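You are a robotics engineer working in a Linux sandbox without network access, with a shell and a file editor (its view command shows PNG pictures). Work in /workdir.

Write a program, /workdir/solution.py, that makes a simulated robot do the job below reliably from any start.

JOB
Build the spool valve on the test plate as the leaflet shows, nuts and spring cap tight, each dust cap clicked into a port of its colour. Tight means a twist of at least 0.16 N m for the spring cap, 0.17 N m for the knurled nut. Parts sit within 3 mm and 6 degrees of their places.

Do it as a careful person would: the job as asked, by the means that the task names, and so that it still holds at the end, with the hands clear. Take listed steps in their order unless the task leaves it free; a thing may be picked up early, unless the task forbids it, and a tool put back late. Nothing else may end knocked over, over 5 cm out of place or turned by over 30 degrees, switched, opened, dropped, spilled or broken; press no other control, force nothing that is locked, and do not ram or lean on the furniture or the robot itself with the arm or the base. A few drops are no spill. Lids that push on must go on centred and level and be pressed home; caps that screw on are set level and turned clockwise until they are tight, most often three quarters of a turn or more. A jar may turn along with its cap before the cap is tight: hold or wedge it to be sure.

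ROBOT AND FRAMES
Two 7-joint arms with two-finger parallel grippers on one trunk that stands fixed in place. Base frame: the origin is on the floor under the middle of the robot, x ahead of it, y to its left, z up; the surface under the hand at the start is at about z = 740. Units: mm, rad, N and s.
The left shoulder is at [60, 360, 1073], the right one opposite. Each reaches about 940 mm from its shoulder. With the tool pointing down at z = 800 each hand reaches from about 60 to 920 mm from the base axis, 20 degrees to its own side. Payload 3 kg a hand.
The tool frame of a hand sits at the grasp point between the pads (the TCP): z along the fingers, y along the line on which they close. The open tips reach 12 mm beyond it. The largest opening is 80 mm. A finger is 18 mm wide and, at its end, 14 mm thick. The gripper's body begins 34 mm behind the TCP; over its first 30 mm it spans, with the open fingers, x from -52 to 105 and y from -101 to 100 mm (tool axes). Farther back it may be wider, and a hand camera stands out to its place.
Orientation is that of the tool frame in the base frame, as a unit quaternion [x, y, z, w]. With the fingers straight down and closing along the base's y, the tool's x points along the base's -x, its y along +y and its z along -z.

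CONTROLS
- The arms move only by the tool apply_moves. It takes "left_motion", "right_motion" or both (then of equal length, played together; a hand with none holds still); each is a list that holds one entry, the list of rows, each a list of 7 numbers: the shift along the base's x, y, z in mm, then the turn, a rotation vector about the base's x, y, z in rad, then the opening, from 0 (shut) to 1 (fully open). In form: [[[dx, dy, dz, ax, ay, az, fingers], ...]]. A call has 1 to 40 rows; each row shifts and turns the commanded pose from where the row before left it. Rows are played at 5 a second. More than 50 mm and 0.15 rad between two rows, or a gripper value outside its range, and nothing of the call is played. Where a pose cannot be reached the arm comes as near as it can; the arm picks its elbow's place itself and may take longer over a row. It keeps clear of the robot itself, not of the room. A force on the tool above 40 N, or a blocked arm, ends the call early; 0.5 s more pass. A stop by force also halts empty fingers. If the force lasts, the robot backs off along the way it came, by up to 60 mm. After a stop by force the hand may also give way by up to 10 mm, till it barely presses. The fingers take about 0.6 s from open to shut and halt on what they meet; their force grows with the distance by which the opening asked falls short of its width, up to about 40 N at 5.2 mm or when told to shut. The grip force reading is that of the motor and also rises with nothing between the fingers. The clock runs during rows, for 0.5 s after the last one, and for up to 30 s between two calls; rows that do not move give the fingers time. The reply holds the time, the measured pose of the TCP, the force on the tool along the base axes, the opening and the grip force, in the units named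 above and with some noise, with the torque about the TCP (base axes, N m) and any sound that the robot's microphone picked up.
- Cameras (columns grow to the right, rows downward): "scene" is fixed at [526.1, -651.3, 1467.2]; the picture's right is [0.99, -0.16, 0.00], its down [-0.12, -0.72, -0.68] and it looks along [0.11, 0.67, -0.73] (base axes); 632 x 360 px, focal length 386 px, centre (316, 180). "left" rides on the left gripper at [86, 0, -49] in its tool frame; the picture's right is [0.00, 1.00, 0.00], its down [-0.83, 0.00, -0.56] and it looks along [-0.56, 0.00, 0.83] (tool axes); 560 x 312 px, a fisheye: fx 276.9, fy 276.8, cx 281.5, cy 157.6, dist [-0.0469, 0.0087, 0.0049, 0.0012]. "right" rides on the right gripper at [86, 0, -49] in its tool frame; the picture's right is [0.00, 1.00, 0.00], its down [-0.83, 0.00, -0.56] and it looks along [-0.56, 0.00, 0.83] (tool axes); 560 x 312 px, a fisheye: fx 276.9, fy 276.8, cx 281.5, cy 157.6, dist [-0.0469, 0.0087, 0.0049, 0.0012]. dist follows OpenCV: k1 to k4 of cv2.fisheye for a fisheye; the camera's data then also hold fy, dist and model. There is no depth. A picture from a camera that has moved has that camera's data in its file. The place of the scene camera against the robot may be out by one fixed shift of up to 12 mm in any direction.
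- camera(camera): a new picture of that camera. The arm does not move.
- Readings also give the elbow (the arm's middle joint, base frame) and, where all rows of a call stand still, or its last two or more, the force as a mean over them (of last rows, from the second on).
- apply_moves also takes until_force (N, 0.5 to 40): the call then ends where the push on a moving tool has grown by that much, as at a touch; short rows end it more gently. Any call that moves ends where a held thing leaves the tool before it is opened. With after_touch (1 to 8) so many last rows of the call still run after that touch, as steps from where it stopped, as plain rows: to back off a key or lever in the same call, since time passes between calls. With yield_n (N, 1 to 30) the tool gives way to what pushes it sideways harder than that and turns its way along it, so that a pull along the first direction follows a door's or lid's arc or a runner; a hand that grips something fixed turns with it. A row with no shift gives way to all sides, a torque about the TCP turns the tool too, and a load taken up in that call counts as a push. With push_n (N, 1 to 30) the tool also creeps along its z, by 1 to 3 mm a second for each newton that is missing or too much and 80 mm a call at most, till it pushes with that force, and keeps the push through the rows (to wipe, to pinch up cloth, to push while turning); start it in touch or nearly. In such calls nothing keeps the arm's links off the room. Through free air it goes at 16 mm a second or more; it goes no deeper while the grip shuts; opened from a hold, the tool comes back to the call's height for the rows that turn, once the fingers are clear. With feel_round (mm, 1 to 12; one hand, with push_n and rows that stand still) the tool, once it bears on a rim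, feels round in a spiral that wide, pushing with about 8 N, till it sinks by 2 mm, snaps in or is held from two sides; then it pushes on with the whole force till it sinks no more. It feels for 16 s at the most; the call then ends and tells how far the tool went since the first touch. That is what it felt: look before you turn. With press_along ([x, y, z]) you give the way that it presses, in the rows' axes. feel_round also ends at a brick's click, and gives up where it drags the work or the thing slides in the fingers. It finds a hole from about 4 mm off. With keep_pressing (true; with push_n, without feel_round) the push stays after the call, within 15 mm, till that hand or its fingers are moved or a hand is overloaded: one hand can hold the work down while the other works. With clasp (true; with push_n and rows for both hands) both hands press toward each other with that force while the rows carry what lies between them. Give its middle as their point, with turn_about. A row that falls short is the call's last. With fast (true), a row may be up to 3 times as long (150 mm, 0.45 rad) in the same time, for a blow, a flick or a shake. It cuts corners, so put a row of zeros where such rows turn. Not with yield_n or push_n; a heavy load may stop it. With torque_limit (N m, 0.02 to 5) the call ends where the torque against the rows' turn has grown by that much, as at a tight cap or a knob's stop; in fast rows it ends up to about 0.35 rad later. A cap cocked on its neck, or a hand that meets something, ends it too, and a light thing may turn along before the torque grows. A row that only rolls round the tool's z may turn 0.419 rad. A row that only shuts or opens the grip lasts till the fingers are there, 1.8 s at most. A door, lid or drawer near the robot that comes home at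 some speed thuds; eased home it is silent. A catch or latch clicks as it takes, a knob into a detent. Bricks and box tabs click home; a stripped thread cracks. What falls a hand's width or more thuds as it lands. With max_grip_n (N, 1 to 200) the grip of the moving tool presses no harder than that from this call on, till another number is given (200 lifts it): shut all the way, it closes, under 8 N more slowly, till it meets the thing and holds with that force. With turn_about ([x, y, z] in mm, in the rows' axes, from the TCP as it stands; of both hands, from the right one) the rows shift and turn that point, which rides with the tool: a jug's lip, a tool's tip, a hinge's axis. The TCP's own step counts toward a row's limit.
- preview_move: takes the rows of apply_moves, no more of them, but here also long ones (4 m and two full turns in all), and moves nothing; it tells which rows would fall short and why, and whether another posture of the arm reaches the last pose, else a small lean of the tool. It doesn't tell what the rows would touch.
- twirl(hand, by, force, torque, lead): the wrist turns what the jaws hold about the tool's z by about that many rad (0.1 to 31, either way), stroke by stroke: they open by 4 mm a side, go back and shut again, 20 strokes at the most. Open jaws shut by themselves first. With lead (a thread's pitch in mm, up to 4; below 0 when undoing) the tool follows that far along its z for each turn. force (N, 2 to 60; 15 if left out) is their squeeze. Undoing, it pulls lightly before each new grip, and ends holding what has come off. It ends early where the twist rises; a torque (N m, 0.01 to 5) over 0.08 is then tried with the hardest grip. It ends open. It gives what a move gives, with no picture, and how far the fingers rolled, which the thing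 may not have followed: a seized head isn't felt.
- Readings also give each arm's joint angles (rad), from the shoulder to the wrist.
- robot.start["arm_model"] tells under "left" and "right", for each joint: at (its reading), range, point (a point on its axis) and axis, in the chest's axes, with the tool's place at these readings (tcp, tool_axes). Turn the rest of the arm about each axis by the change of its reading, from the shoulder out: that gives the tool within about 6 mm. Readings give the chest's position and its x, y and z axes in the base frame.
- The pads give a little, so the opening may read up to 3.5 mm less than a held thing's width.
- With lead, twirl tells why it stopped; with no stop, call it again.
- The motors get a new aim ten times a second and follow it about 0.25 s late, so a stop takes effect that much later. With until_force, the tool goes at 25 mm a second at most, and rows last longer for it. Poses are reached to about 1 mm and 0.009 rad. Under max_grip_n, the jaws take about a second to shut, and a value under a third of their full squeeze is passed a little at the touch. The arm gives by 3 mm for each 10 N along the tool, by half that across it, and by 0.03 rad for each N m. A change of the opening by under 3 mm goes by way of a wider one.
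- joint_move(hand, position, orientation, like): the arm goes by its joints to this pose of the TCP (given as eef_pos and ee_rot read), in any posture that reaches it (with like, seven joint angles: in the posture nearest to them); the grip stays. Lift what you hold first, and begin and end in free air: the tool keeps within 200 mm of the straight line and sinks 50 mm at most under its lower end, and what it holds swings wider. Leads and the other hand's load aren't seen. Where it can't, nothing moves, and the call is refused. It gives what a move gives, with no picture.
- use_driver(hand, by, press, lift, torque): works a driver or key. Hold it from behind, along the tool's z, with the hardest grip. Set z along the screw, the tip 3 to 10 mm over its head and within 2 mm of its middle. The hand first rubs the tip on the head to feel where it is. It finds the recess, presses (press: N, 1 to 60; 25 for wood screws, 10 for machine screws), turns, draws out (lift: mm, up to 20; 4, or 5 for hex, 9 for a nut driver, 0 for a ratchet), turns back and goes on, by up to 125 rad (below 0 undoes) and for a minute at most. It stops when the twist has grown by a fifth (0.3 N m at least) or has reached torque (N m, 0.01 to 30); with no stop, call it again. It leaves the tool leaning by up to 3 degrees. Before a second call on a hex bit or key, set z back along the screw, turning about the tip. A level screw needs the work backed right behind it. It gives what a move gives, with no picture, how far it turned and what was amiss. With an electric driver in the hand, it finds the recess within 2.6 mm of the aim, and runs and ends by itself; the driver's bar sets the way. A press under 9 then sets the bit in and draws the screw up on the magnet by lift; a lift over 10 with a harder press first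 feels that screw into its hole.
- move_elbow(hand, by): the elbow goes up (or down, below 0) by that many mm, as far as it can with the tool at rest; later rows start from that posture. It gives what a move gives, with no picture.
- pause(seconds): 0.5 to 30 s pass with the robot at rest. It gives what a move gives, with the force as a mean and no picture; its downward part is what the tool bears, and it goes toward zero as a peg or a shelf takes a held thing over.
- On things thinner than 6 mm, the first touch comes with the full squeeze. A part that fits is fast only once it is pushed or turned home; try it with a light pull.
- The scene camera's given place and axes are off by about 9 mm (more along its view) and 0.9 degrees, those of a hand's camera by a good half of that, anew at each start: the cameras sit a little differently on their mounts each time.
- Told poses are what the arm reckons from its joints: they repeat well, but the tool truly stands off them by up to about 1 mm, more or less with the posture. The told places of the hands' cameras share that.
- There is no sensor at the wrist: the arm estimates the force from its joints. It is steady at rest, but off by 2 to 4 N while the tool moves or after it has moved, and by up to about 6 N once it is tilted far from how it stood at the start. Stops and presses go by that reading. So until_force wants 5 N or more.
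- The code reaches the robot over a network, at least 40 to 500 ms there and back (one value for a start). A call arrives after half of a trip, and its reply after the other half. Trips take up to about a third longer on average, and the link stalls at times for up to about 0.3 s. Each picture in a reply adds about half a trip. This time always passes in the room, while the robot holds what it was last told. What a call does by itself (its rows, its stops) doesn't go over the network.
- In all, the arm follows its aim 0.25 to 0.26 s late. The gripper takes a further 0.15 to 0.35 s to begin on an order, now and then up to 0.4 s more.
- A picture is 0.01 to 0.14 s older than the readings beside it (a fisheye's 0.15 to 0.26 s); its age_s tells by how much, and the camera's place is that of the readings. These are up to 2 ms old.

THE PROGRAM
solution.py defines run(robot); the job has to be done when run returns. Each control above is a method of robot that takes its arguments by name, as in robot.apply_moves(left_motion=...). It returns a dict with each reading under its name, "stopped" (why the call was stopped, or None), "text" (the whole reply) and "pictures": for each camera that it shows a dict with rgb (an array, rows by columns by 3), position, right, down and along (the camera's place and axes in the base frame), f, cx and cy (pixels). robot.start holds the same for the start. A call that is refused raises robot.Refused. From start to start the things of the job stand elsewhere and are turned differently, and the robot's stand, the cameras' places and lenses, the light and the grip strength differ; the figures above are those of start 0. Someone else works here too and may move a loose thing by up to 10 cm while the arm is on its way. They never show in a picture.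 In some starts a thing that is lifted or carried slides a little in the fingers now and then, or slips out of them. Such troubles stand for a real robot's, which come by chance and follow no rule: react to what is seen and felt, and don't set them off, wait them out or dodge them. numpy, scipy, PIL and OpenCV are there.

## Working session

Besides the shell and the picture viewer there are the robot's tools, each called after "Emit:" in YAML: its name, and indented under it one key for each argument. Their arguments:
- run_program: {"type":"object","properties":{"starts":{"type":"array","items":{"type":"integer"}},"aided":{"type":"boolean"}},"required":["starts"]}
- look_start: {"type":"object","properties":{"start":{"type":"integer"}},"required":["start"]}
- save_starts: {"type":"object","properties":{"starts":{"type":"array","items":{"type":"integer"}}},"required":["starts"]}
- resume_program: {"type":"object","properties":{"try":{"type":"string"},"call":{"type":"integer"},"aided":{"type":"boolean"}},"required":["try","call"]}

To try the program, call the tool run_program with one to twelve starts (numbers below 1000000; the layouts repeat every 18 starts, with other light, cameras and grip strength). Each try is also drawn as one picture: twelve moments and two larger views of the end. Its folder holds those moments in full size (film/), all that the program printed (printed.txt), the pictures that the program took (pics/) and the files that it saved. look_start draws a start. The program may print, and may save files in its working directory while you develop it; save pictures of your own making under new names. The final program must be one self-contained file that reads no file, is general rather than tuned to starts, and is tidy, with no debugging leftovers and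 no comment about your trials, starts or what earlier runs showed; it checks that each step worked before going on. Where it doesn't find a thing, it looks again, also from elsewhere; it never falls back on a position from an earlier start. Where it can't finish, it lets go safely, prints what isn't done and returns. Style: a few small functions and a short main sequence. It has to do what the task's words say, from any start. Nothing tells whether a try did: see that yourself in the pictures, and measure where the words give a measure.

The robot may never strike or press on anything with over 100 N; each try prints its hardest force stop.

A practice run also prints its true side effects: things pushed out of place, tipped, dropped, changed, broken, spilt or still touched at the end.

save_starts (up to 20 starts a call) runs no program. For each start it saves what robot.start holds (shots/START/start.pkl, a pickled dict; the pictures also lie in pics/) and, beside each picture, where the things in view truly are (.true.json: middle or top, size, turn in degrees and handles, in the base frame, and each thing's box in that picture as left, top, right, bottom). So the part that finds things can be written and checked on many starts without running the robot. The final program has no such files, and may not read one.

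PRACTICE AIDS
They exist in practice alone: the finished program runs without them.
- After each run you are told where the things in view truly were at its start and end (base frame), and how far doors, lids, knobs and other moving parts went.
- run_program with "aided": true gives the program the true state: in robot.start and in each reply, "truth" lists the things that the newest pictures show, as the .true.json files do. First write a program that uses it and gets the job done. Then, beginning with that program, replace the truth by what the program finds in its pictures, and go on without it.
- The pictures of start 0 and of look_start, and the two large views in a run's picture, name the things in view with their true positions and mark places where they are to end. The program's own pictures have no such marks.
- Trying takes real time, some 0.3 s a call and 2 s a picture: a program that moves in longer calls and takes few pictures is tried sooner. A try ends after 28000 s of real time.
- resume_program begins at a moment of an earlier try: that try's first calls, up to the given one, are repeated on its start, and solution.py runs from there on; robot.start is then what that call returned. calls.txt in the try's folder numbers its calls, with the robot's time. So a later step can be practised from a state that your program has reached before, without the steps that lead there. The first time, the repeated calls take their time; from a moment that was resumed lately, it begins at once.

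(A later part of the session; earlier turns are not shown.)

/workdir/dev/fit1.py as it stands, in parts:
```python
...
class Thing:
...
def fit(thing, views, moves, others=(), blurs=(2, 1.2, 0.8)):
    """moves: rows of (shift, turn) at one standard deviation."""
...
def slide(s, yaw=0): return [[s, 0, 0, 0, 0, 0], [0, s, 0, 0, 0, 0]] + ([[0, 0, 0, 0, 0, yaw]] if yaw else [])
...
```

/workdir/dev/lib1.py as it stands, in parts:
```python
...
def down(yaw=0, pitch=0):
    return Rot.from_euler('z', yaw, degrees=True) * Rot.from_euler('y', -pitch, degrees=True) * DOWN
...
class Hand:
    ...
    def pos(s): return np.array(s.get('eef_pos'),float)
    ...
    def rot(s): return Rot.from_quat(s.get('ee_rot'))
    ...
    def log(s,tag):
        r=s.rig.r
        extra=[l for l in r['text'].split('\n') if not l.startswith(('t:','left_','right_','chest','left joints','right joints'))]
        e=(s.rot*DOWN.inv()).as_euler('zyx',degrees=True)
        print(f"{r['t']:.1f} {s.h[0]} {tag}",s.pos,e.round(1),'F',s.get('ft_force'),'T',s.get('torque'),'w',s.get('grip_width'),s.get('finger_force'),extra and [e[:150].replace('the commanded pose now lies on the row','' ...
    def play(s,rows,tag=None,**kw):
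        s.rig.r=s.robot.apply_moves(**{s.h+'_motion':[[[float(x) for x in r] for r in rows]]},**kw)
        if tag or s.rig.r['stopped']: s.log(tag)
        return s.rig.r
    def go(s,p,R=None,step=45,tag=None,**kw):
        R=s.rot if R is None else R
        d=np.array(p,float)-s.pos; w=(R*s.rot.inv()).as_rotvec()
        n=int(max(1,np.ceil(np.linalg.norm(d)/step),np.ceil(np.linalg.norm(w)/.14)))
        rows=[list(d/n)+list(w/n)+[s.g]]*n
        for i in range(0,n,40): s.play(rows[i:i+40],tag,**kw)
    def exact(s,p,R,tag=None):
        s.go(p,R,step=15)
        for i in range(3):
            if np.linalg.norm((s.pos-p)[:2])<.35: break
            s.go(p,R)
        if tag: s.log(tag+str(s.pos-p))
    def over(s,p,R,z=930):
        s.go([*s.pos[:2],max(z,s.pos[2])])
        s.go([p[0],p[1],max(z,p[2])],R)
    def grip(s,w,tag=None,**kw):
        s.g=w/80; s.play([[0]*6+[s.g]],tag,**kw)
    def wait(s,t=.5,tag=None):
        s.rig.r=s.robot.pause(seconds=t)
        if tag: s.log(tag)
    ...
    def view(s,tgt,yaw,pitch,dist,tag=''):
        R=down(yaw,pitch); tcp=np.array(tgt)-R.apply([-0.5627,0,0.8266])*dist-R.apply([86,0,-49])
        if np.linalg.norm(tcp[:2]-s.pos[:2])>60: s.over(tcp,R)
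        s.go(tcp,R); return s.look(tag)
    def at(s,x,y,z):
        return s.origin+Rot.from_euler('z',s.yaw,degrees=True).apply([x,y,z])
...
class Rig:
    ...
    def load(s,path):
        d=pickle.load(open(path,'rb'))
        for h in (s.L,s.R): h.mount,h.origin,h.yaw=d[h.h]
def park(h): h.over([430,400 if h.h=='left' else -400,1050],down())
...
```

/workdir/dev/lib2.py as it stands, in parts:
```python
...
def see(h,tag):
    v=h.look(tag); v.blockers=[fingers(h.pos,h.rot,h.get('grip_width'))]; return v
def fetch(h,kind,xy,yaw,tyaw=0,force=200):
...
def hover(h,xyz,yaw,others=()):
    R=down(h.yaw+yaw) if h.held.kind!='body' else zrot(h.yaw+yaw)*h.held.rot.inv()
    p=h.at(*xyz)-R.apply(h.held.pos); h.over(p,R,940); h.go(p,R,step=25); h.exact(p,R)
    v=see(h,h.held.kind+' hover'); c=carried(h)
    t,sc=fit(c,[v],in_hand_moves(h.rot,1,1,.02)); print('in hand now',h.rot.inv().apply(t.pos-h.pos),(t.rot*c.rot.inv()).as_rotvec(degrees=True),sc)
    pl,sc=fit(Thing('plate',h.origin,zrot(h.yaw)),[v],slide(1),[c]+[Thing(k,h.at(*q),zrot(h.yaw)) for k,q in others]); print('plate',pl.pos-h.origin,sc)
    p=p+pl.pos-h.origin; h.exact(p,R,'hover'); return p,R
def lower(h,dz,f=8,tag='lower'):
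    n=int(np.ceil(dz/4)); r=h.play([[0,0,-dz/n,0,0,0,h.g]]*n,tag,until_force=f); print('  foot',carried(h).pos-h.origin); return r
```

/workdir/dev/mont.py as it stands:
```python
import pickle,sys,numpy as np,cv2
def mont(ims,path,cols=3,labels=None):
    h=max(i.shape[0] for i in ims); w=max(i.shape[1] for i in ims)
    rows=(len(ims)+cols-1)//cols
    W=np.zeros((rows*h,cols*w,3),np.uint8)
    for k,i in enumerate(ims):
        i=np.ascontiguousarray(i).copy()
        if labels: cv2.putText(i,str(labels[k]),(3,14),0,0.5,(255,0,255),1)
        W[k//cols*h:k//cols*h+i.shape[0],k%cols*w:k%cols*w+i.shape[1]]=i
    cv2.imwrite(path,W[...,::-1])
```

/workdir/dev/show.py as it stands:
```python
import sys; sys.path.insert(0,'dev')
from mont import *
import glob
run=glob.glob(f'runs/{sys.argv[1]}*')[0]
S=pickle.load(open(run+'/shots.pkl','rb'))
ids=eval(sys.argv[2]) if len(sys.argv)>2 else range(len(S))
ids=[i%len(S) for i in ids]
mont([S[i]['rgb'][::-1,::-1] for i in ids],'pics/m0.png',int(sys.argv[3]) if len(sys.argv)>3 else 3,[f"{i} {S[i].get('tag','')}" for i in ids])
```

```bash
cd /workdir; cat > dev/e6.py <<'EOF'
def tr(g,name):
    r=g.robot.camera(camera='scene'); print([(t['centre'],t['yaw'],t['tilt']) for t in r['truth'] if t['name']==name and t['centre'][2]>770])
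def main(g):
    L,R=g.L,g.R; g.load('/workdir/runs/006_start0/cal.pkl'); R.g=0
    R.play([[0,0,0,0,0,-.1,0]]*4,'turn',torque_limit=.3)
    R.grip(33); o=33/80
    R.exact(R.at(0,-58,27.5),down(R.yaw-90-23),'ready')
    for i in range(14):
        rows=([[0,0,0,0,0,.4,o]]*2+[[0]*7]+[[0,0,0,0,0,-.4,0]]*2+[[0]*6+[o]])*5
        r=R.play(rows,'strokes',torque_limit=.35,max_grip_n=20); tr(g,'knurled nut')
        if r['stopped']: print(r['stopped']); break
EOF
cat dev/cam.py dev/lib1.py dev/fit1.py dev/lib2.py dev/e6.py > solution.py
```

```text
(no output)
```

Emit:
resume_program:
  try: "007_start0"
  call: 145
  aided: true

```text
start 0: the program ran to its end; ended at 354 s after 31 calls; force stops 0; side effects: none; picture: runs/009_start0/film.png
truly, at the start (base frame, mm): valve body middle [733.0, 188.0, 779.0], turned 119.0 degrees; bronze sleeve middle [547.0, 187.0, 784.0], turned 90.0 degrees; passed spool middle [635.0, 191.0, 790.0], turned -74.0 degrees; spring seat middle [765.0, 2.0, 750.0], turned 171.0 degrees; coil spring middle [463.0, -40.0, 753.0], turned -114.0 degrees; spring cap middle [717.0, -289.0, 775.0], turned -52.0 degrees; knurled nut middle [647.0, -223.0, 748.0], turned 160.0 degrees; knurled nut middle [461.0, -223.0, 748.0], turned 9.0 degrees; red dust cap middle [686.0, -380.0, 751.0], turned -99.0 degrees; yellow dust cap middle [724.0, -87.0, 751.0], turned -162.0 degrees; yellow dust cap middle [728.0, -226.0, 751.0], turned 34.0 degrees; green dust cap middle [649.0, -286.0, 751.0], turned -171.0 degrees; plug holder middle [561.0, -305.0, 750.0], turned -90.0 degrees; leaflet middle [934.0, 65.0, 873.0], turned -80.0 degrees
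truly, at the end (base frame, mm): valve body middle [650.0, -30.0, 804.0], turned 90.0 degrees; bronze sleeve middle [547.0, 187.0, 784.0], turned 90.0 degrees; passed spool middle [635.0, 191.0, 790.0], turned -74.0 degrees; spring seat middle [765.0, 2.0, 750.0], turned 171.0 degrees; coil spring middle [463.0, -40.0, 753.0], turned -114.0 degrees; spring cap middle [717.0, -289.0, 775.0], turned -52.0 degrees; knurled nut middle [647.0, -223.0, 748.0], turned 160.0 degrees; knurled nut middle [651.0, -88.0, 783.0], turned -127.0 degrees; red dust cap middle [686.0, -380.0, 751.0], turned -99.0 degrees; yellow dust cap middle [724.0, -87.0, 751.0], turned -162.0 degrees; yellow dust cap middle [728.0, -226.0, 751.0], turned 34.0 degrees; green dust cap middle [649.0, -286.0, 751.0], turned -171.0 degrees; plug holder middle [561.0, -305.0, 750.0], turned -90.0 degrees; leaflet middle [934.0, 65.0, 873.0], turned -80.0 degrees
156.1 r turn [650.7 -87.8 798.7] [-113.5   -0.1    0.2] F [3.3, -1.0, -0.8] T [-0.2, 0.27, 0.08] w 23.6 39.8 
158.1 r ready[-0.2  -0.08  0.62] [649.9 -88.7 793.8] [-113.5   -0.    -0.3] F [0.7, -0.9, 0.2] T [0.04, 0.14, 0.02] w 32.6 0.0 
171.6 r strokes [649.5 -88.6 793.4] [-113.2    0.1   -0.1] F [2.7, -1.2, -1.0] T [0.11, 0.22, 0.12] w 32.6 0.1 
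[([651.0, -88.0, 790.0], 5.0, 0)]
185.3 r strokes [649.5 -88.5 793.5] [-113.5    0.1   -0.5] F [1.4, -0.7, -1.3] T [-0.05, 0.1, 0.08] w 32.9 0.1 
[([651.0, -88.0, 789.0], 141.0, 0)]
199.3 r strokes [649.5 -88.9 793.2] [-113.4   -0.1   -0.1] F [1.0, -0.4, 0.4] T [-0.02, 0.01, 0.1] w 32.5 0.2 
[([651.0, -88.0, 788.0], -86.0, 0)]
213.2 r strokes [649.6 -88.6 792.9] [-113.5   -0.1   -0.4] F [1.8, 1.3, -0.4] T [-0.2, 0.27, 0.11] w 32.9 0.1 
[([651.0, -88.0, 787.0], 53.0, 0)]
227.8 r strokes [649.6 -89.  793.2] [-113.5   -0.2   -0.1] F [1.7, -0.9, 0.5] T [-0.01, 0.27, 0.07] w 32.6 0.1 
[([651.0, -88.0, 787.0], -175.0, 0)]
241.7 r strokes [649.7 -88.5 793.6] [-113.5    0.1   -0.3] F [1.1, -0.1, 0.4] T [0.05, 0.17, 0.03] w 33.0 0.0 
[([651.0, -88.0, 786.0], -39.0, 0)]
256.3 r strokes [649.7 -88.5 793.6] [-113.4   -0.3   -0.2] F [1.1, -0.8, 0.3] T [0.06, 0.08, -0.02] w 33.4 0.1 
[([651.0, -88.0, 785.0], 94.0, 0)]
270.2 r strokes [649.8 -89.1 793.5] [-113.5   -0.1   -0.1] F [0.9, -1.7, 0.4] T [0.15, 0.2, 0.08] w 33.0 0.1 
[([651.0, -88.0, 784.0], -129.0, 0)]
284.5 r strokes [649.8 -89.  793.3] [-113.3   -0.2   -0.1] F [2.0, -0.8, -1.7] T [0.08, 0.12, 0.09] w 33.5 0.0 
[([651.0, -88.0, 783.0], 5.0, 0)]
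298.8 r strokes [649.7 -88.8 792.9] [-113.3   -0.1    0.1] F [1.7, -0.6, 0.0] T [0.01, 0.37, 0.15] w 32.9 0.1 
[([651.0, -88.0, 783.0], -122.0, 0)]
313.0 r strokes [649.6 -88.4 793. ] [-113.3   -0.1   -0.1] F [1.8, -0.2, -0.4] T [-0.19, 0.19, 0.03] w 32.8 0.0 
[([651.0, -88.0, 783.0], -124.0, 0)]
326.5 r strokes [649.7 -88.  792.8] [-113.3    0.2   -0.3] F [2.3, -0.3, -0.9] T [-0.03, 0.31, 0.12] w 32.9 0.0 
[([651.0, -88.0, 783.0], -125.0, 0)]
340.5 r strokes [649.7 -88.7 793.2] [-113.3   -0.2   -0.1] F [1.5, -2.1, -0.6] T [0.09, 0.21, 0.1] w 32.8 0.1 
[([651.0, -88.0, 783.0], -126.0, 0)]
354.4 r strokes [649.5 -88.4 793.2] [-113.3   -0.1   -0.1] F [1.1, -1.7, -0.5] T [0.19, 0.2, 0.02] w 32.9 0.0 
[([651.0, -88.0, 783.0], -127.0, 0)]
```

```bash
cd /workdir; head -12 runs/009_start0/printed.txt
```

```text
156.1 r turn [650.7 -87.8 798.7] [-113.5   -0.1    0.2] F [3.3, -1.0, -0.8] T [-0.2, 0.27, 0.08] w 23.6 39.8 
158.1 r ready[-0.2  -0.08  0.62] [649.9 -88.7 793.8] [-113.5   -0.    -0.3] F [0.7, -0.9, 0.2] T [0.04, 0.14, 0.02] w 32.6 0.0 
171.6 r strokes [649.5 -88.6 793.4] [-113.2    0.1   -0.1] F [2.7, -1.2, -1.0] T [0.11, 0.22, 0.12] w 32.6 0.1 
[([651.0, -88.0, 790.0], 5.0, 0)]
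185.3 r strokes [649.5 -88.5 793.5] [-113.5    0.1   -0.5] F [1.4, -0.7, -1.3] T [-0.05, 0.1, 0.08] w 32.9 0.1 
[([651.0, -88.0, 789.0], 141.0, 0)]
199.3 r strokes [649.5 -88.9 793.2] [-113.4   -0.1   -0.1] F [1.0, -0.4, 0.4] T [-0.02, 0.01, 0.1] w 32.5 0.2 
[([651.0, -88.0, 788.0], -86.0, 0)]
213.2 r strokes [649.6 -88.6 792.9] [-113.5   -0.1   -0.4] F [1.8, 1.3, -0.4] T [-0.2, 0.27, 0.11] w 32.9 0.1 
[([651.0, -88.0, 787.0], 53.0, 0)]
227.8 r strokes [649.6 -89.  793.2] [-113.5   -0.2   -0.1] F [1.7, -0.9, 0.5] T [-0.01, 0.27, 0.07] w 32.6 0.1 
[([651.0, -88.0, 787.0], -175.0, 0)]
```

```bash
cd /workdir; cat > dev/e7.py <<'EOF'
def tr(g,name):
    r=g.robot.camera(camera='scene'); print([(t['centre'],t['yaw'],t['tilt']) for t in r['truth'] if t['name']==name and t['centre'][2]>770])
def main(g):
    L,R=g.L,g.R; g.load('/workdir/runs/006_start0/cal.pkl'); R.g=o=33/80
    R.play([[0,0,0,0,0,.4,o]]*2,'back',max_grip_n=200)
    for i in range(3): R.play([[0,0,0,0,0,-.03,o]]*3,'free')
    for lim in (.05,.1,.15,.2):
        R.play([[0,0,0,0,0,.1,o]]*3,'back'); R.play([[0,0,0,0,0,-.03,o]]*10,'free lim %s'%lim,torque_limit=lim)
    R.exact(R.at(0,-58,27.5),down(R.yaw-90+20),'ready')
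    R.play([[0,0,0,0,0,-.03,o]]*3,'free'); R.grip(0,'shut')
    for i in range(8): R.play([[0,0,0,0,0,-.01,0]]*2+[[0]*7]*2,'step')
    tr(g,'knurled nut')
    for lim in (.2,.3,.4,.6,.9):
        R.grip(33); R.exact(R.at(0,-58,27.5),down(R.yaw-90+20))
        R.play([[0,0,0,0,0,-.03,o]]*3,'free'); R.grip(0,'shut')
        r=R.play([[0,0,0,0,0,-.03,0]]*16,'lim %s'%lim,torque_limit=lim); print(r['stopped']); tr(g,'knurled nut')
    R.grip(40); R.go(R.pos+[0,0,100]); R.view(R.at(0,-58,15),30,25,130,'nut')
EOF
cat dev/cam.py dev/lib1.py dev/fit1.py dev/lib2.py dev/e7.py > solution.py; tail -1 runs/009_start0/calls.txt
```

```text
176 354.4 s camera
```

Emit:
resume_program:
  try: "009_start0"
  call: 168
  aided: true

```text
start 0: the program ran to its end; ended at 383 s after 72 calls; force stops 0; side effects: none; picture: runs/010_start0/film.png
truly, at the start (base frame, mm): valve body middle [733.0, 188.0, 779.0], turned 119.0 degrees; bronze sleeve middle [547.0, 187.0, 784.0], turned 90.0 degrees; passed spool middle [635.0, 191.0, 790.0], turned -74.0 degrees; spring seat middle [765.0, 2.0, 750.0], turned 171.0 degrees; coil spring middle [463.0, -40.0, 753.0], turned -114.0 degrees; spring cap middle [717.0, -289.0, 775.0], turned -52.0 degrees; knurled nut middle [647.0, -223.0, 748.0], turned 160.0 degrees; knurled nut middle [461.0, -223.0, 748.0], turned 9.0 degrees; red dust cap middle [686.0, -380.0, 751.0], turned -99.0 degrees; yellow dust cap middle [724.0, -87.0, 751.0], turned -162.0 degrees; yellow dust cap middle [728.0, -226.0, 751.0], turned 34.0 degrees; green dust cap middle [649.0, -286.0, 751.0], turned -171.0 degrees; plug holder middle [561.0, -305.0, 750.0], turned -90.0 degrees; leaflet middle [934.0, 65.0, 873.0], turned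 -80.0 degrees
truly, at the end (base frame, mm): valve body middle [650.0, -30.0, 804.0], turned 90.0 degrees; bronze sleeve middle [547.0, 187.0, 784.0], turned 90.0 degrees; passed spool middle [635.0, 191.0, 790.0], turned -74.0 degrees; spring seat middle [765.0, 2.0, 750.0], turned 171.0 degrees; coil spring middle [463.0, -40.0, 753.0], turned -114.0 degrees; spring cap middle [717.0, -289.0, 775.0], turned -52.0 degrees; knurled nut middle [647.0, -223.0, 748.0], turned 160.0 degrees; knurled nut middle [651.0, -88.0, 783.0], turned -129.0 degrees; red dust cap middle [686.0, -380.0, 751.0], turned -99.0 degrees; yellow dust cap middle [724.0, -87.0, 751.0], turned -162.0 degrees; yellow dust cap middle [728.0, -226.0, 751.0], turned 34.0 degrees; green dust cap middle [649.0, -286.0, 751.0], turned -171.0 degrees; plug holder middle [561.0, -305.0, 750.0], turned -90.0 degrees; leaflet middle [934.0, 65.0, 873.0], turned -80.0 degrees
w 23.8 40.1 
338.2 r lim 0.2 [651.  -88.3 793.7] [-78.7  -0.4   0.1] F [1.5, -0.5, -0.3] T [0.01, -0.07, -0.12] w 23.6 39.9 ['stopped in row 3 (right hand): the torque grew by the amount asked; the commanded pose is now the measured one']
stopped in row 3 (right hand): the torque grew by the amount asked; the commanded pose is now the measured one
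[([651.0, -88.0, 783.0], -126.0, 0)]
343.8 r free [650.7 -88.4 792.7] [-75.3   0.1  -0.2] F [1.3, -1.3, 0.6] T [0.1, 0.04, 0.06] w 32.6 0.1 
345.1 r shut [651.2 -88.3 792.7] [-75.3   0.   -0.3] F [1.6, -0.4, 2.7] T [0.05, -0.03, -0.05] w 23.8 39.6 
346.6 r lim 0.3 [650.9 -87.9 792.6] [-79.3  -0.3  -0.2] F [5.6, -0.5, 0.3] T [0.07, 0.61, -0.01] w 23.6 40.6 ['stopped in row 3 (right hand): the torque grew by the amount asked; the commanded pose is now the measured one']
stopped in row 3 (right hand): the torque grew by the amount asked; the commanded pose is now the measured one
[([651.0, -88.0, 783.0], -126.0, 0)]
352.6 r free [649.9 -88.8 792.7] [-76.    0.    0.2] F [0.3, -1.4, -0.8] T [0.21, 0.19, 0.15] w 32.6 0.0 
353.7 r shut [651.3 -88.5 793.6] [-76.2   0.1   0.1] F [5.3, 0.3, -0.2] T [-0.18, 0.25, -0.02] w 23.8 40.2 
355.2 r lim 0.4 [651.1 -87.5 793.5] [-80.9  -0.2   0. ] F [-0.8, -1.2, 2.1] T [0.02, 0.28, -0.21] w 23.6 40.2 ['stopped in row 4 (right hand): the torque grew by the amount asked; the commanded pose is now the measured one']
stopped in row 4 (right hand): the torque grew by the amount asked; the commanded pose is now the measured one
[([651.0, -88.0, 783.0], -126.0, 0)]
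358.6 r free [650.2 -89.4 793.5] [-75.7  -0.1   0.1] F [2.0, -0.1, 0.7] T [0.03, 0.26, 0.14] w 32.6 0.1 
359.8 r shut [651.4 -89.1 793.9] [-75.8  -0.2   0.1] F [9.0, 1.2, 1.6] T [0.0, 0.24, 0.05] w 23.8 40.3 
363.1 r lim 0.6 [651.  -87.9 794. ] [-86.4  -0.2   0.3] F [2.4, -2.0, 0.2] T [0.39, 0.33, 0.13] w 23.6 39.4 ['stopped in row 8 (right hand): the torque grew by the amount asked; the commanded pose is now the measured one']
stopped in row 8 (right hand): the torque grew by the amount asked; the commanded pose is now the measured one
[([651.0, -88.0, 783.0], -128.0, 0)]
368.9 r free [650.2 -88.5 793.5] [-75.8   0.3   0.2] F [0.2, -1.3, 1.0] T [0.2, 0.05, 0.06] w 32.6 0.1 
369.9 r shut [651.1 -88.2 793.5] [-75.8   0.2   0.1] F [3.6, -0.6, 1.5] T [0.02, 0.4, -0.02] w 23.8 39.8 
375.6 r lim 0.9 [650.9 -88.  793.5] [-102.6   -0.     0.2] F [2.1, -0.4, 0.7] T [0.03, 0.4, 0.4] w 24.0 40.2 
None
[([651.0, -88.0, 783.0], -129.0, 0)]
```

```bash
cd /workdir; head -32 runs/010_start0/printed.txt; python3 dev/show.py 010
```

```text
299.8 r back [649.8 -89.  792.6] [-67.3  -0.3  -0. ] F [1.0, -1.1, -0.2] T [0.05, 0.17, 0.04] w 32.9 0.0 
301.0 r free [649.8 -88.6 792.9] [-72.9  -0.2   0. ] F [0.3, 0.4, -0.3] T [0.11, 0.13, 0.06] w 32.9 0.0 
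302.2 r free [649.8 -88.8 792.9] [-78.1  -0.2   0. ] F [1.3, -2.1, -1.6] T [0.16, 0.21, 0.14] w 32.9 0.1 
303.4 r free [649.8 -89.  792.8] [-83.2  -0.2   0. ] F [1.3, -0.2, -0.2] T [-0.04, 0.13, 0.12] w 32.9 0.1 
304.5 r back [649.7 -88.8 793.4] [-65.9  -0.3  -0. ] F [1.2, -0.7, 0.5] T [0.01, 0.06, -0.1] w 32.9 0.0 
305.4 r free lim 0.05 [649.7 -88.8 793.7] [-67.   -0.3  -0. ] F [1.2, 0.8, 0.1] T [-0.12, 0.29, 0.09] w 32.9 0.1 ['stopped in row 2 (right hand): the torque grew by the amount asked; the commanded pose is now the measured one']
306.6 r back [652.1 -91.7 794.3] [-49.9  -0.1   0.2] F [4.3, -4.0, -0.1] T [0.06, 0.24, -0.35] w 32.9 0.0 
308.1 r free lim 0.1 [649.4 -88.4 794.1] [-56.2  -0.3   0.1] F [1.7, -0.4, -0.5] T [-0.02, 0.15, -0.01] w 32.9 0.1 ['stopped in row 6 (right hand): the torque grew by the amount asked; the commanded pose is now the measured one']
309.4 r back [651.8 -90.  798.2] [-39.5  -0.2   0.9] F [5.6, -5.1, 6.1] T [0.53, 0.14, -0.25] w 32.8 0.0 
310.6 r free lim 0.15 [650.5 -89.1 798.1] [-41.9  -0.5   0.8] F [2.2, -1.4, 1.8] T [0.02, 0.21, 0.11] w 32.9 0.1 ['stopped in row 4 (right hand): the torque grew by the amount asked; the commanded pose is now the measured one']
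311.8 r back [656.9 -93.3 798.4] [-27.    0.7   1. ] F [21.0, -3.5, -2.3] T [-0.11, 1.17, -1.06] w 32.9 0.1 
314.1 r free lim 0.2 [650.4 -90.4 797.8] [-37.4  -0.3   1.1] F [1.4, -3.6, -0.6] T [0.18, 0.18, 0.0] w 32.8 0.1 ['stopped in row 9 (right hand): the torque grew by the amount asked; the commanded pose is now the measured one']
317.1 r ready[-0.   -0.08 -0.38] [650.1 -88.7 792.8] [-70.6   0.1   0.1] F [1.6, -0.6, -0.2] T [-0.01, 0.28, -0.05] w 32.9 0.0 
318.3 r free [650.2 -88.6 793.1] [-75.8   0.    0.2] F [-0.2, -2.1, 1.0] T [0.13, -0.01, -0.08] w 32.9 0.1 
319.3 r shut [651.3 -88.7 793.2] [-75.8  -0.1   0.1] F [6.8, -1.0, 0.8] T [0.31, 0.14, 0.09] w 23.6 39.5 
320.6 r step [651.3 -88.6 793.2] [-76.7  -0.2  -0.1] F [2.5, -1.4, 1.6] T [0.13, 0.04, 0.29] w 23.6 39.9 
322.0 r step [651.2 -88.5 793.2] [-77.5  -0.4  -0. ] F [8.4, 1.5, 1.1] T [0.14, 0.01, 0.24] w 23.6 39.9 
323.3 r step [651.2 -88.4 793.2] [-78.8  -0.4  -0.3] F [7.4, 1.5, 1.9] T [0.05, 0.37, 0.25] w 23.6 40.2 
324.7 r step [651.2 -88.4 793.2] [-79.8  -0.3  -0.1] F [6.0, 1.0, 2.0] T [0.01, 0.41, 0.37] w 23.6 39.6 
326.1 r step [651.1 -88.3 793.2] [-81.1  -0.3  -0.4] F [6.1, -0.7, 0.9] T [0.05, 0.06, 0.28] w 23.6 40.2 
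327.4 r step [651.1 -88.3 793.2] [-82.   -0.3  -0.1] F [6.2, 0.7, 0.5] T [0.08, 0.62, 0.38] w 23.6 39.7 
328.8 r step [651.1 -88.3 793.2] [-83.4  -0.2  -0.1] F [8.0, -0.1, -0.7] T [0.06, -0.03, 0.27] w 23.6 40.0 
330.3 r step [651.1 -88.2 793.2] [-84.5  -0.2  -0.2] F [8.6, -0.1, -0.2] T [0.11, 0.5, 0.19] w 23.6 39.8 
[([651.0, -88.0, 783.0], -126.0, 0)]
336.0 r free [649.8 -88.5 792.3] [-75.2  -0.2   0.1] F [1.2, -1.7, 0.7] T [0.1, 0.13, 0.13] w 32.6 0.1 
337.0 r shut [651.  -88.3 793.7] [-75.3  -0.3   0. ] F [6.5, 0.0, 0.5] T [0.08, 0.05, -0.01] w 23.8 40.1 
338.2 r lim 0.2 [651.  -88.3 793.7] [-78.7  -0.4   0.1] F [1.5, -0.5, -0.3] T [0.01, -0.07, -0.12] w 23.6 39.9 ['stopped in row 3 (right hand): the torque grew by the amount asked; the commanded pose is now the measured one']
stopped in row 3 (right hand): the torque grew by the amount asked; the commanded pose is now the measured one
[([651.0, -88.0, 783.0], -126.0, 0)]
343.8 r free [650.7 -88.4 792.7] [-75.3   0.1  -0.2] F [1.3, -1.3, 0.6] T [0.1, 0.04, 0.06] w 32.6 0.1 
345.1 r shut [651.2 -88.3 792.7] [-75.3   0.   -0.3] F [1.6, -0.4, 2.7] T [0.05, -0.03, -0.05] w 23.8 39.6 
346.6 r lim 0.3 [650.9 -87.9 792.6] [-79.3  -0.3  -0.2] F [5.6, -0.5, 0.3] T [0.07, 0.61, -0.01] w 23.6 40.6 ['stopped in row 3 (right hand): the torque grew by the amount asked; the commanded pose is now the measured one']
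```

```bash
cd /workdir; cat > dev/e8.py <<'EOF'
def tr(g,*names):
    r=g.robot.camera(camera='scene'); print([(t['name'],t['centre'],t['yaw'],t['tilt']) for t in r['truth'] if t['name'] in names])
def drop(h,w,tag):
    h.wait(.6,'rest'); h.grip(w,'open'); h.go(h.pos+[0,0,70]); see(h,tag)
def main(g):
    L,R=g.L,g.R; g.load('/workdir/runs/006_start0/cal.pkl'); R.g=.5
    park(R); B=[('body',[0,0,0])]
    fetch(L,'sleeve',[547,187],0); hover(L,[0,0,86],0,B); lower(L,90); drop(L,50,'sleeve in'); tr(g,'bronze sleeve')
    fetch(L,'spool',[635,191],0); hover(L,[0,0,96],0,B); lower(L,100); drop(L,50,'spool in'); tr(g,'passed spool')
    fetch(L,'seat',[765,2],-60); hover(L,[0,0,108],0,B); lower(L,25); drop(L,50,'seat on'); tr(g,'spring seat')
    fetch(L,'spring',[463,-40],-40); hover(L,[0,0,122],0,B); lower(L,25); drop(L,50,'spring on'); tr(g,'coil spring','spring seat','passed spool')
    park(L)
    fetch(R,'cap',[717,-289],0); hover(R,[0,0,140],40,B); lower(R,75); see(R,'cap down'); tr(g,'spring cap')
EOF
cat dev/cam.py dev/lib1.py dev/fit1.py dev/lib2.py dev/e8.py > solution.py; tail -1 runs/010_start0/calls.txt
```

```text
240 383.2 s camera
```

Emit:
resume_program:
  try: "010_start0"
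  call: 240
  aided: true

```text
start 0: the program ran to its end; ended at 541 s after 157 calls; force stops 1, the hardest at 40 N; side effects: sv cap is still touched; picture: runs/011_start0/film.png
truly, at the start (base frame, mm): valve body middle [733.0, 188.0, 779.0], turned 119.0 degrees; bronze sleeve middle [547.0, 187.0, 784.0], turned 90.0 degrees; passed spool middle [635.0, 191.0, 790.0], turned -74.0 degrees; spring seat middle [765.0, 2.0, 750.0], turned 171.0 degrees; coil spring middle [463.0, -40.0, 753.0], turned -114.0 degrees; spring cap middle [717.0, -289.0, 775.0], turned -52.0 degrees; knurled nut middle [647.0, -223.0, 748.0], turned 160.0 degrees; knurled nut middle [461.0, -223.0, 748.0], turned 9.0 degrees; red dust cap middle [686.0, -380.0, 751.0], turned -99.0 degrees; yellow dust cap middle [724.0, -87.0, 751.0], turned -162.0 degrees; yellow dust cap middle [728.0, -226.0, 751.0], turned 34.0 degrees; green dust cap middle [649.0, -286.0, 751.0], turned -171.0 degrees; plug holder middle [561.0, -305.0, 750.0], turned -90.0 degrees; leaflet middle [934.0, 65.0, 873.0], turned -80.0 degrees
truly, at the end (base frame, mm): valve body middle [650.0, -30.0, 804.0], turned 90.0 degrees; bronze sleeve middle [650.0, -30.0, 809.0], turned 91.0 degrees; spring seat middle [651.0, -30.0, 868.0], turned -129.0 degrees; coil spring middle [651.0, -30.0, 883.0], turned -75.0 degrees; spring cap middle [650.0, -30.0, 874.0], turned -12.0 degrees; knurled nut middle [647.0, -223.0, 748.0], turned 160.0 degrees; knurled nut middle [651.0, -88.0, 783.0], turned -129.0 degrees; red dust cap middle [686.0, -380.0, 751.0], turned -99.0 degrees; yellow dust cap middle [724.0, -87.0, 751.0], turned -162.0 degrees; yellow dust cap middle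 [728.0, -226.0, 751.0], turned 34.0 degrees; green dust cap middle [649.0, -286.0, 751.0], turned -171.0 degrees; leaflet middle [934.0, 65.0, 873.0], turned -80.0 degrees; plug holder middle [561.0, -305.0, 750.0], turned -90.0 degrees
-39.2 762.6] [-40.2   0.   -0. ] F [-0.6, -0.4, -1.5] T [-0.06, 0.05, 0.08] w 19.2 39.7 ['stops so far: 1, the hardest at 40 N']
in hand [ 0.4   0.53 21.66] 0.5216554870754438
493.2 l lifted [463.7 -39.4 952.9] [-40.2   0.   -0. ] F [0.5, -0.1, -1.7] T [0.0, 0.1, 0.11] w 19.2 40.5 ['stops so far: 1, the hardest at 40 N']
in hand now [ 1.09  1.14 21.25] [-0.   -0.73  0.  ] 0.6372883944745182
plate [0.04 0.4  0.  ] 0.6778461126124893
502.0 l hover[-0.14  0.2   0.7 ] [651.1 -29.3 910.4] [-0.3 -0.1  0.3] F [0.3, -0.6, -3.3] T [0.0, 0.04, 0.13] w 19.2 39.6 ['stops so far: 1, the hardest at 40 N']
504.1 l lower [651.6 -30.2 892.6] [-0.3 -0.1  0.2] F [0.8, 1.2, 0.0] T [-0.16, 0.22, 0.11] w 19.2 40.2 ['stops so far: 1, the hardest at 40 N', "stopped in row 7 (left hand): the force on the tool changed by as much as was asked; 's line, as far along as th"]
  foot [  0.44  -0.21 104.9 ]
505.3 l rest [651.6 -30.2 892.6] [-0.3 -0.1  0.2] F [0.6, 1.2, 0.0] T [-0.17, 0.24, 0.09] w 19.2 40.3 ['stops so far: 1, the hardest at 40 N']
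506.5 l open [651.6 -30.2 892.6] [-0.3 -0.1  0.3] F [1.1, 0.7, -0.6] T [-0.08, 0.2, 0.1] w 50.2 0.0 ['stops so far: 1, the hardest at 40 N']
[('passed spool', [650.0, -30.0, 815.0], -65.0, 0), ('spring seat', [651.0, -30.0, 868.0], -129.0, 0), ('coil spring', [651.0, -30.0, 883.0], -75.0, 0)]
cap [ 716.17 -289.74  740.68] 0.33081003897754724
522.4 r at cap[-0.17 -0.26  0.12] [ 716.  -290.   802.8] [ 0.   0.3 -0.3] F [1.2, -2.4, -0.2] T [0.22, 0.16, 0.26] w 68.0 0.1 ['stops so far: 1, the hardest at 40 N']
524.0 r shut [ 716.4 -289.5  803.5] [ 0.   0.1 -0.2] F [1.0, -1.4, -1.1] T [0.14, 0.19, 0.14] w 43.4 40.1 ['stops so far: 1, the hardest at 40 N']
in hand [ 0.57  0.22 62.82] 0.34051987988113336
526.8 r lifted [ 716.  -289.8  991.9] [ 0.   0.3 -0.2] F [1.2, -1.4, -0.8] T [0.09, 0.24, 0.11] w 43.4 39.7 ['stops so far: 1, the hardest at 40 N']
in hand now [ 1.86  0.67 61.98] [-0.2   0.24  0.  ] 0.4779207607118336
plate [-0.54  0.48  0.  ] 0.6972856270288431
535.2 r hover[0.21 0.25 0.2 ] [650.8 -29.7 968.7] [39.6  0.1  0.2] F [1.6, -1.6, -1.9] T [0.2, 0.16, 0.25] w 43.4 39.4 ['stops so far: 1, the hardest at 40 N']
539.5 r lower [650.1 -29.8 902.6] [39.6 -0.1  0.1] F [0.3, -1.3, 1.4] T [0.17, 0.12, 0.23] w 43.4 39.8 ['stops so far: 1, the hardest at 40 N', "stopped in row 19 (right hand): the force on the tool changed by as much as was asked; 's line, as far along as "]
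  foot [-0.95  0.79 74.1 ]
[('spring cap', [650.0, -30.0, 874.0], -12.0, 0)]
```

```bash
cd /workdir; cut -c1-190 runs/011_start0/printed.txt | head -48; python3 dev/show.py 011 "[2,3,6,7,9,10,11,14,15,17,18,19]"
```

```text
sleeve [546.3  187.77 741.04] 0.6120281907473468
397.4 l at sleeve[ 0.6  -0.67  1.26] [546.9 187.1 827.3] [ 0.   0.  -0.2] F [0.3, -0.2, -1.1] T [0.03, 0.06, 0.15] w 51.8 0.0 
399.1 l shut [546.9 187.3 827. ] [ 0.1 -0.  -0.2] F [0.3, 0.0, -0.3] T [0.01, 0.03, 0.19] w 27.7 40.4 
in hand [ 0.84  1.07 85.96] 0.5762467495443736
401.8 l lifted [ 546.9  187.2 1015.2] [ 0.   0.1 -0.2] F [0.1, -0.2, -3.4] T [-0.01, -0.03, 0.07] w 27.7 40.2 
in hand now [-0.82  1.17 89.3 ] [ 0.02  1.97 -0.01] 0.7014664289865038
plate [0.07 0.22 0.  ] 0.6718895682216699
411.0 l hover[-0.11  0.33 -0.3 ] [651.6 -29.9 937.7] [-0.2 -0.1  0.2] F [1.0, -0.2, -3.6] T [-0.15, 0.21, 0.25] w 27.7 39.9 
414.5 l lower [651.3 -29.6 888. ] [-0.6  0.2  0. ] F [0.3, 0.8, -3.7] T [-0.17, 0.12, 0.05] w 27.7 40.1 ["stopped in row 15 (left hand): the force on the tool changed by as much as was asked
  foot [-0.68  0.85 36.01]
415.7 l rest [651.5 -29.6 888.4] [-0.6  0.3  0. ] F [-1.8, 1.7, -3.3] T [-0.13, 0.18, 0.01] w 27.7 39.8 
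416.8 l open [651.9 -30.1 888.8] [-0.6  0.3  0. ] F [0.3, 1.0, -1.9] T [-0.25, 0.06, 0.01] w 49.7 0.0 
[('bronze sleeve', [650.0, -30.0, 809.0], 90.0, 0)]
spool [634.79 191.46 741.04] 0.4438022892864259
429.5 l at spool[-0.19  0.04 -0.54] [634.6 191.5 840.5] [-0.2  0.1 -0.3] F [0.6, 1.4, -2.0] T [-0.09, 0.02, 0.05] w 45.7 0.1 
431.2 l shut [634.6 191.5 840.5] [-0.2  0.  -0.3] F [0.7, 1.4, -2.1] T [-0.17, 0.01, 0.04] w 21.5 40.1 
in hand [-1.    1.35 99.46] 0.44657459838906993
433.9 l lifted [ 634.2  191.7 1030.8] [-0.1  0.2 -0.2] F [-0.4, 1.2, -4.1] T [-0.1, 0.02, 0.11] w 21.5 40.5 
in hand now [ -1.6    1.42 103.43] [0.03 3.2  0.01] 0.5728467267892084
plate [0.13 0.42 0.  ] 0.6685940007743267
440.0 l hover[ 0.18 -0.    0.01] [650.1 -30.3 961.5] [-0.5  0.1 -0.5] F [-1.2, 0.2, -4.4] T [-0.13, 0.08, -0.03] w 21.5 40.6 
441.6 l lower [649.7 -30.8 953.7] [-0.5  0.1 -0.5] F [0.4, 1.1, -2.4] T [-0.15, 0.19, 0.03] w 21.5 39.5 ["stopped in row 5 (left hand): the force on the tool changed by as much as was asked;
  foot [-0.29 -0.88 88.2 ]
442.7 l rest [649.9 -30.8 953.7] [-0.5  0.1 -0.5] F [0.2, 0.9, -2.6] T [-0.19, 0.17, 0.06] w 21.5 39.9 
443.9 l open [649.9 -30.9 953.8] [-0.5  0.1 -0.5] F [0.2, 0.6, -0.5] T [-0.18, 0.15, 0.01] w 50.5 0.1 
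[('passed spool', [650.0, -30.0, 815.0], -65.0, 0)]
seat [764.95   2.61 741.04] 0.5803996918804502
457.9 l at seat[1.25 1.39 1.66] [766.2   4.  756.2] [-59.7   0.4  -0.2] F [24.5, 1.4, 6.8] T [-0.51, 1.91, 0.69] w 53.0 0.0 
459.6 l shut [765.9   4.2 755.8] [-59.6   0.5   0. ] F [24.6, 0.6, 4.8] T [-0.37, 1.97, 0.88] w 27.8 39.8 
in hand [-0.93  0.34 14.76] 0.5776235805579925
461.8 l None [767.4   6.7 766.2] [-58.5  -1.9   2.1] F [1.5, 0.7, -1.3] T [-0.19, 0.14, 0.22] w 27.8 40.0 ['stops so far: 1, the hardest at 40 N', 'stopped in row 3 (left hand): the force on
461.8 l lifted [767.4   6.7 766.2] [-58.5  -1.9   2.1] F [1.5, 0.7, -1.3] T [-0.19, 0.14, 0.22] w 27.8 40.0 ['stops so far: 1, the hardest at 40 N', 'stopped in row 3 (left hand): the force 
in hand now [-3.02  1.03 16.08] [0.02 1.6  0.01] 0.5454067848414142
plate [0.03 0.36 0.  ] 0.6832498479786513
474.1 l hover[-0.2  -0.35  1.01] [649.7 -29.7 889.8] [-0.5 -0.2 -0. ] F [-1.6, 1.0, -2.8] T [-0.19, -0.18, 0.14] w 27.8 40.1 ['stops so far: 1, the hardest at 40 N']
476.1 l lower [649.9 -30.  874.6] [-0.5 -0.2 -0. ] F [0.4, 0.6, -0.9] T [-0.19, 0.19, 0.17] w 27.8 39.7 ['stops so far: 1, the hardest at 40 N', "stopped in row 7 (left hand): the force on t
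  foot [ 0.09 -0.29 93.81]
477.2 l rest [650.  -30.  874.6] [-0.5 -0.2 -0. ] F [0.0, 0.6, -1.0] T [-0.19, 0.16, 0.19] w 27.8 39.7 ['stops so far: 1, the hardest at 40 N']
478.2 l open [650.  -30.  874.6] [-0.5 -0.2 -0. ] F [0.5, 0.6, -1.3] T [-0.22, 0.13, 0.18] w 49.9 0.0 ['stops so far: 1, the hardest at 40 N']
[('spring seat', [650.0, -30.0, 868.0], -129.0, 0)]
spring [463.68 -39.5  741.04] 0.40863828844464023
489.3 l at spring[ 0.32  0.1  -0.34] [464.  -39.4 762.7] [-40.2   0.   -0. ] F [-0.8, 0.1, -1.5] T [-0.07, -0.02, 0.03] w 43.9 0.0 ['stops so far: 1, the hardest at 40 N']
490.5 l shut [464.1 -39.2 762.6] [-40.2   0.   -0. ] F [-0.6, -0.4, -1.5] T [-0.06, 0.05, 0.08] w 19.2 39.7 ['stops so far: 1, the hardest at 40 N']
in hand [ 0.4   0.53 21.66] 0.5216554870754438
493.2 l lifted [463.7 -39.4 952.9] [-40.2   0.   -0. ] F [0.5, -0.1, -1.7] T [0.0, 0.1, 0.11] w 19.2 40.5 ['stops so far: 1, the hardest at 40 N']
in hand now [ 1.09  1.14 21.25] [-0.   -0.73  0.  ] 0.6372883944745182
plate [0.04 0.4  0.  ] 0.6778461126124893
502.0 l hover[-0.14  0.2   0.7 ] [651.1 -29.3 910.4] [-0.3 -0.1  0.3] F [0.3, -0.6, -3.3] T [0.0, 0.04, 0.13] w 19.2 39.6 ['stops so far: 1, the hardest at 40 N']
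```

View /workdir/pics/m0.png

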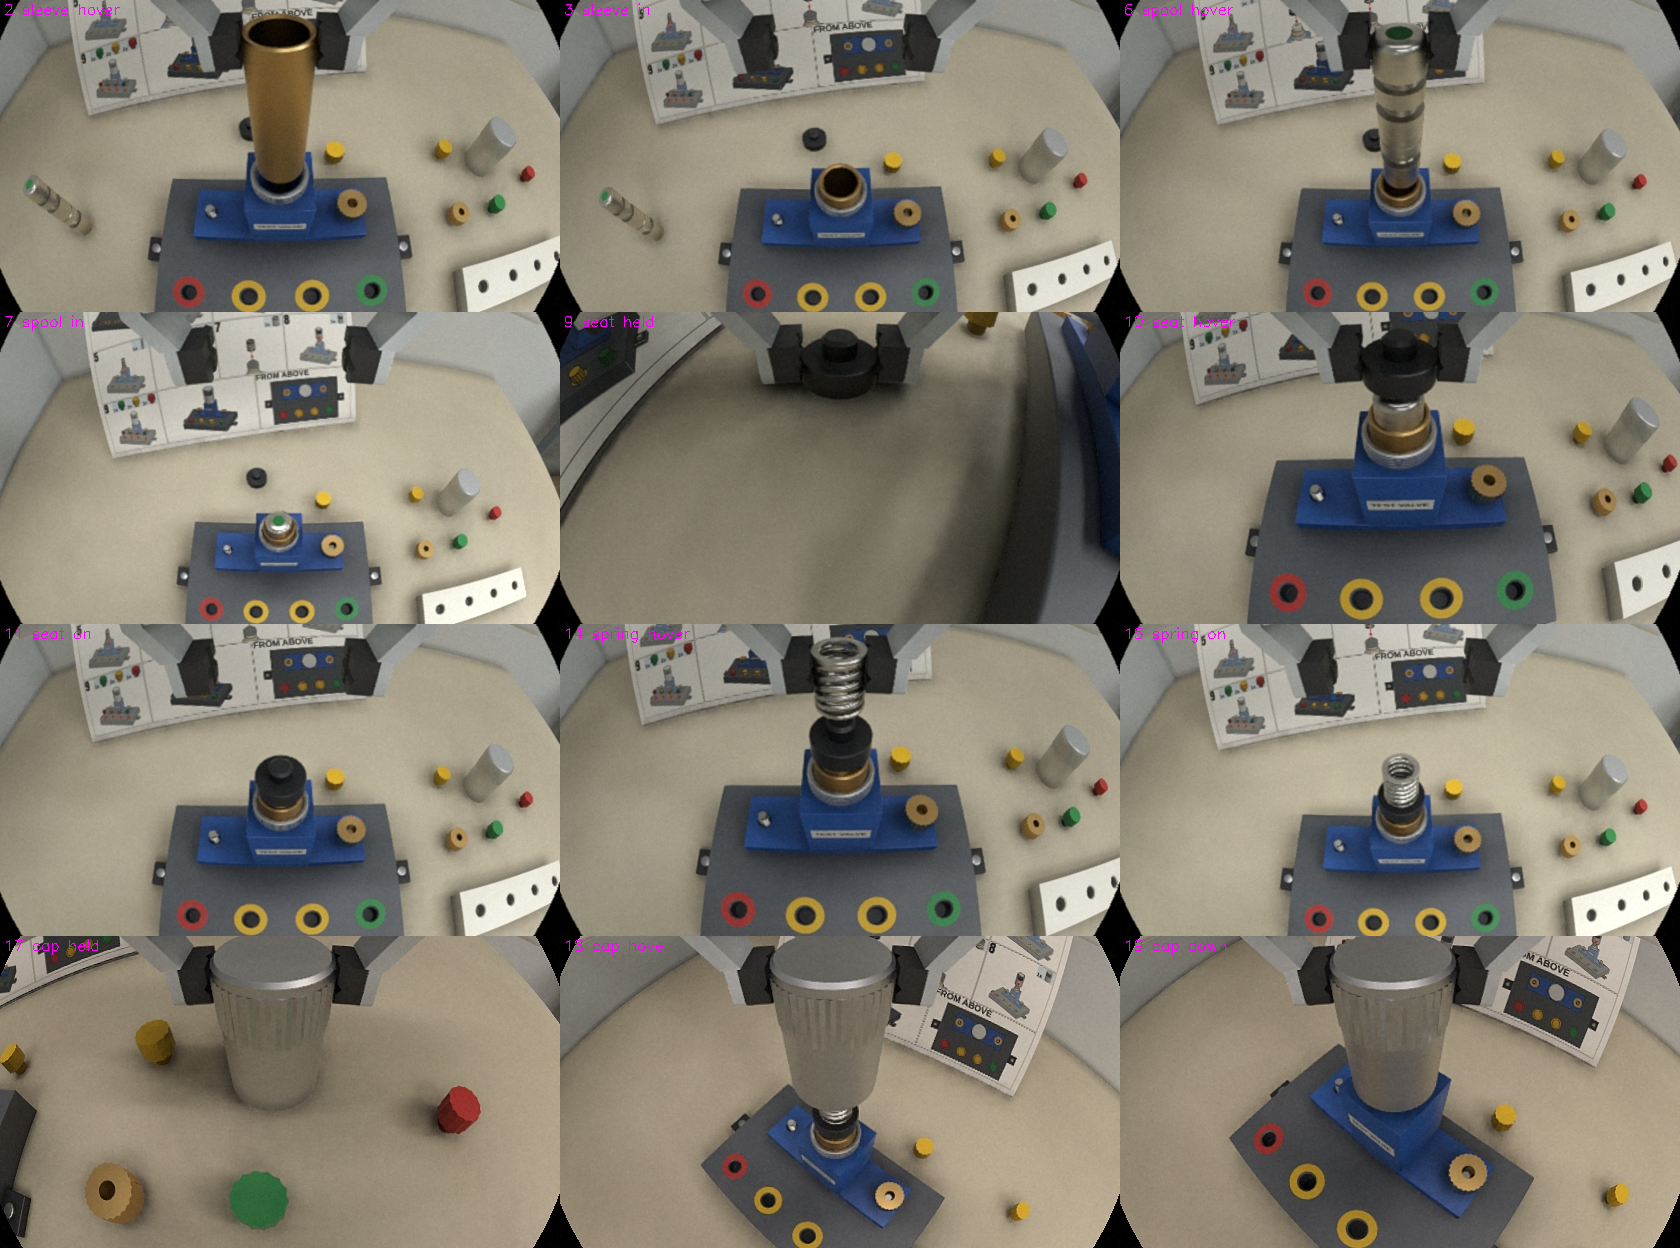

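```bash
cd /workdir; sed -i "s/('t:','left_','right_','chest',/('t:','left_','right_','chest','stops so far',/" dev/lib1.py; cat > dev/e9.py <<'EOF'
def tr(g,*names):
    r=g.robot.camera(camera='scene'); print([(t['name'],t['centre'],t['yaw'],t['tilt']) for t in r['truth'] if t['name'] in names])
def plug(g,h,xy,y,yaw,tilt,name):
    t=Thing('plug',[*xy,h.origin[2]-25]); R=down(yaw,tilt)
    h.grip(80); h.over(t.pos+[0,0,90],down(yaw),960); h.go(t.pos+[0,0,90])
    v=see(h,'plug'); t,sc=fit(t,[v],slide(2)); h.grip(40); h.go(t.pos+[0,0,60],R); h.exact(t.pos+[0,0,25],R,'at plug'); h.grip(0,'shut')
    h.held=Thing('plug',h.rot.inv().apply(t.pos-h.pos),h.rot.inv()*t.rot); h.held.pos[1]=0
    R=down(h.yaw,tilt); p=h.at(-70,y,8)-R.apply(h.held.pos)
    h.over(p+[-30,0,0],R,960); h.go(p+[-30,0,30]); h.go(p+[0,0,30]); h.exact(p,R,'hover'); see(h,'plug hover')
    lower(h,20,6); r=lower(h,12,15); print(r['text'].split('\n')[-3:]); r=lower(h,12,30); print(r['text'].split('\n')[-3:]); tr(g,name)
    h.grip(34,'open'); h.go(h.pos+[-30,0,60]); see(h,'plug in'); tr(g,name)
def main(g):
    L,R=g.L,g.R; g.load('/workdir/runs/006_start0/cal.pkl'); R.g=0
    for i in range(3):
        g.r=g.robot.twirl(hand='right',by=12,force=15,lead=1.5,torque=.3); R.log('twirl'); tr(g,'spring cap')
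        if 'tight' in g.r['text'] or 'twist' in g.r['text']: break
    R.grip(56); R.go(R.pos,down(60)); R.play([[0,0,0,0,0,-.03,R.g]]*3); R.grip(0)
    for lim in (.4,.6): R.play([[0,0,0,0,0,-.03,0]]*16,'lim %s'%lim,torque_limit=lim); tr(g,'spring cap')
    R.grip(70); R.go(R.pos+[0,0,60]); see(R,'cap on')
    plug(g,R,[686,-380],75,0,15,'red dust cap')
    plug(g,R,[728,-226],25,50,15,'yellow dust cap')
EOF
cat dev/cam.py dev/lib1.py dev/fit1.py dev/lib2.py dev/e9.py > solution.py; tail -1 runs/011_start0/calls.txt
```

```text
397 540.7 s camera
```

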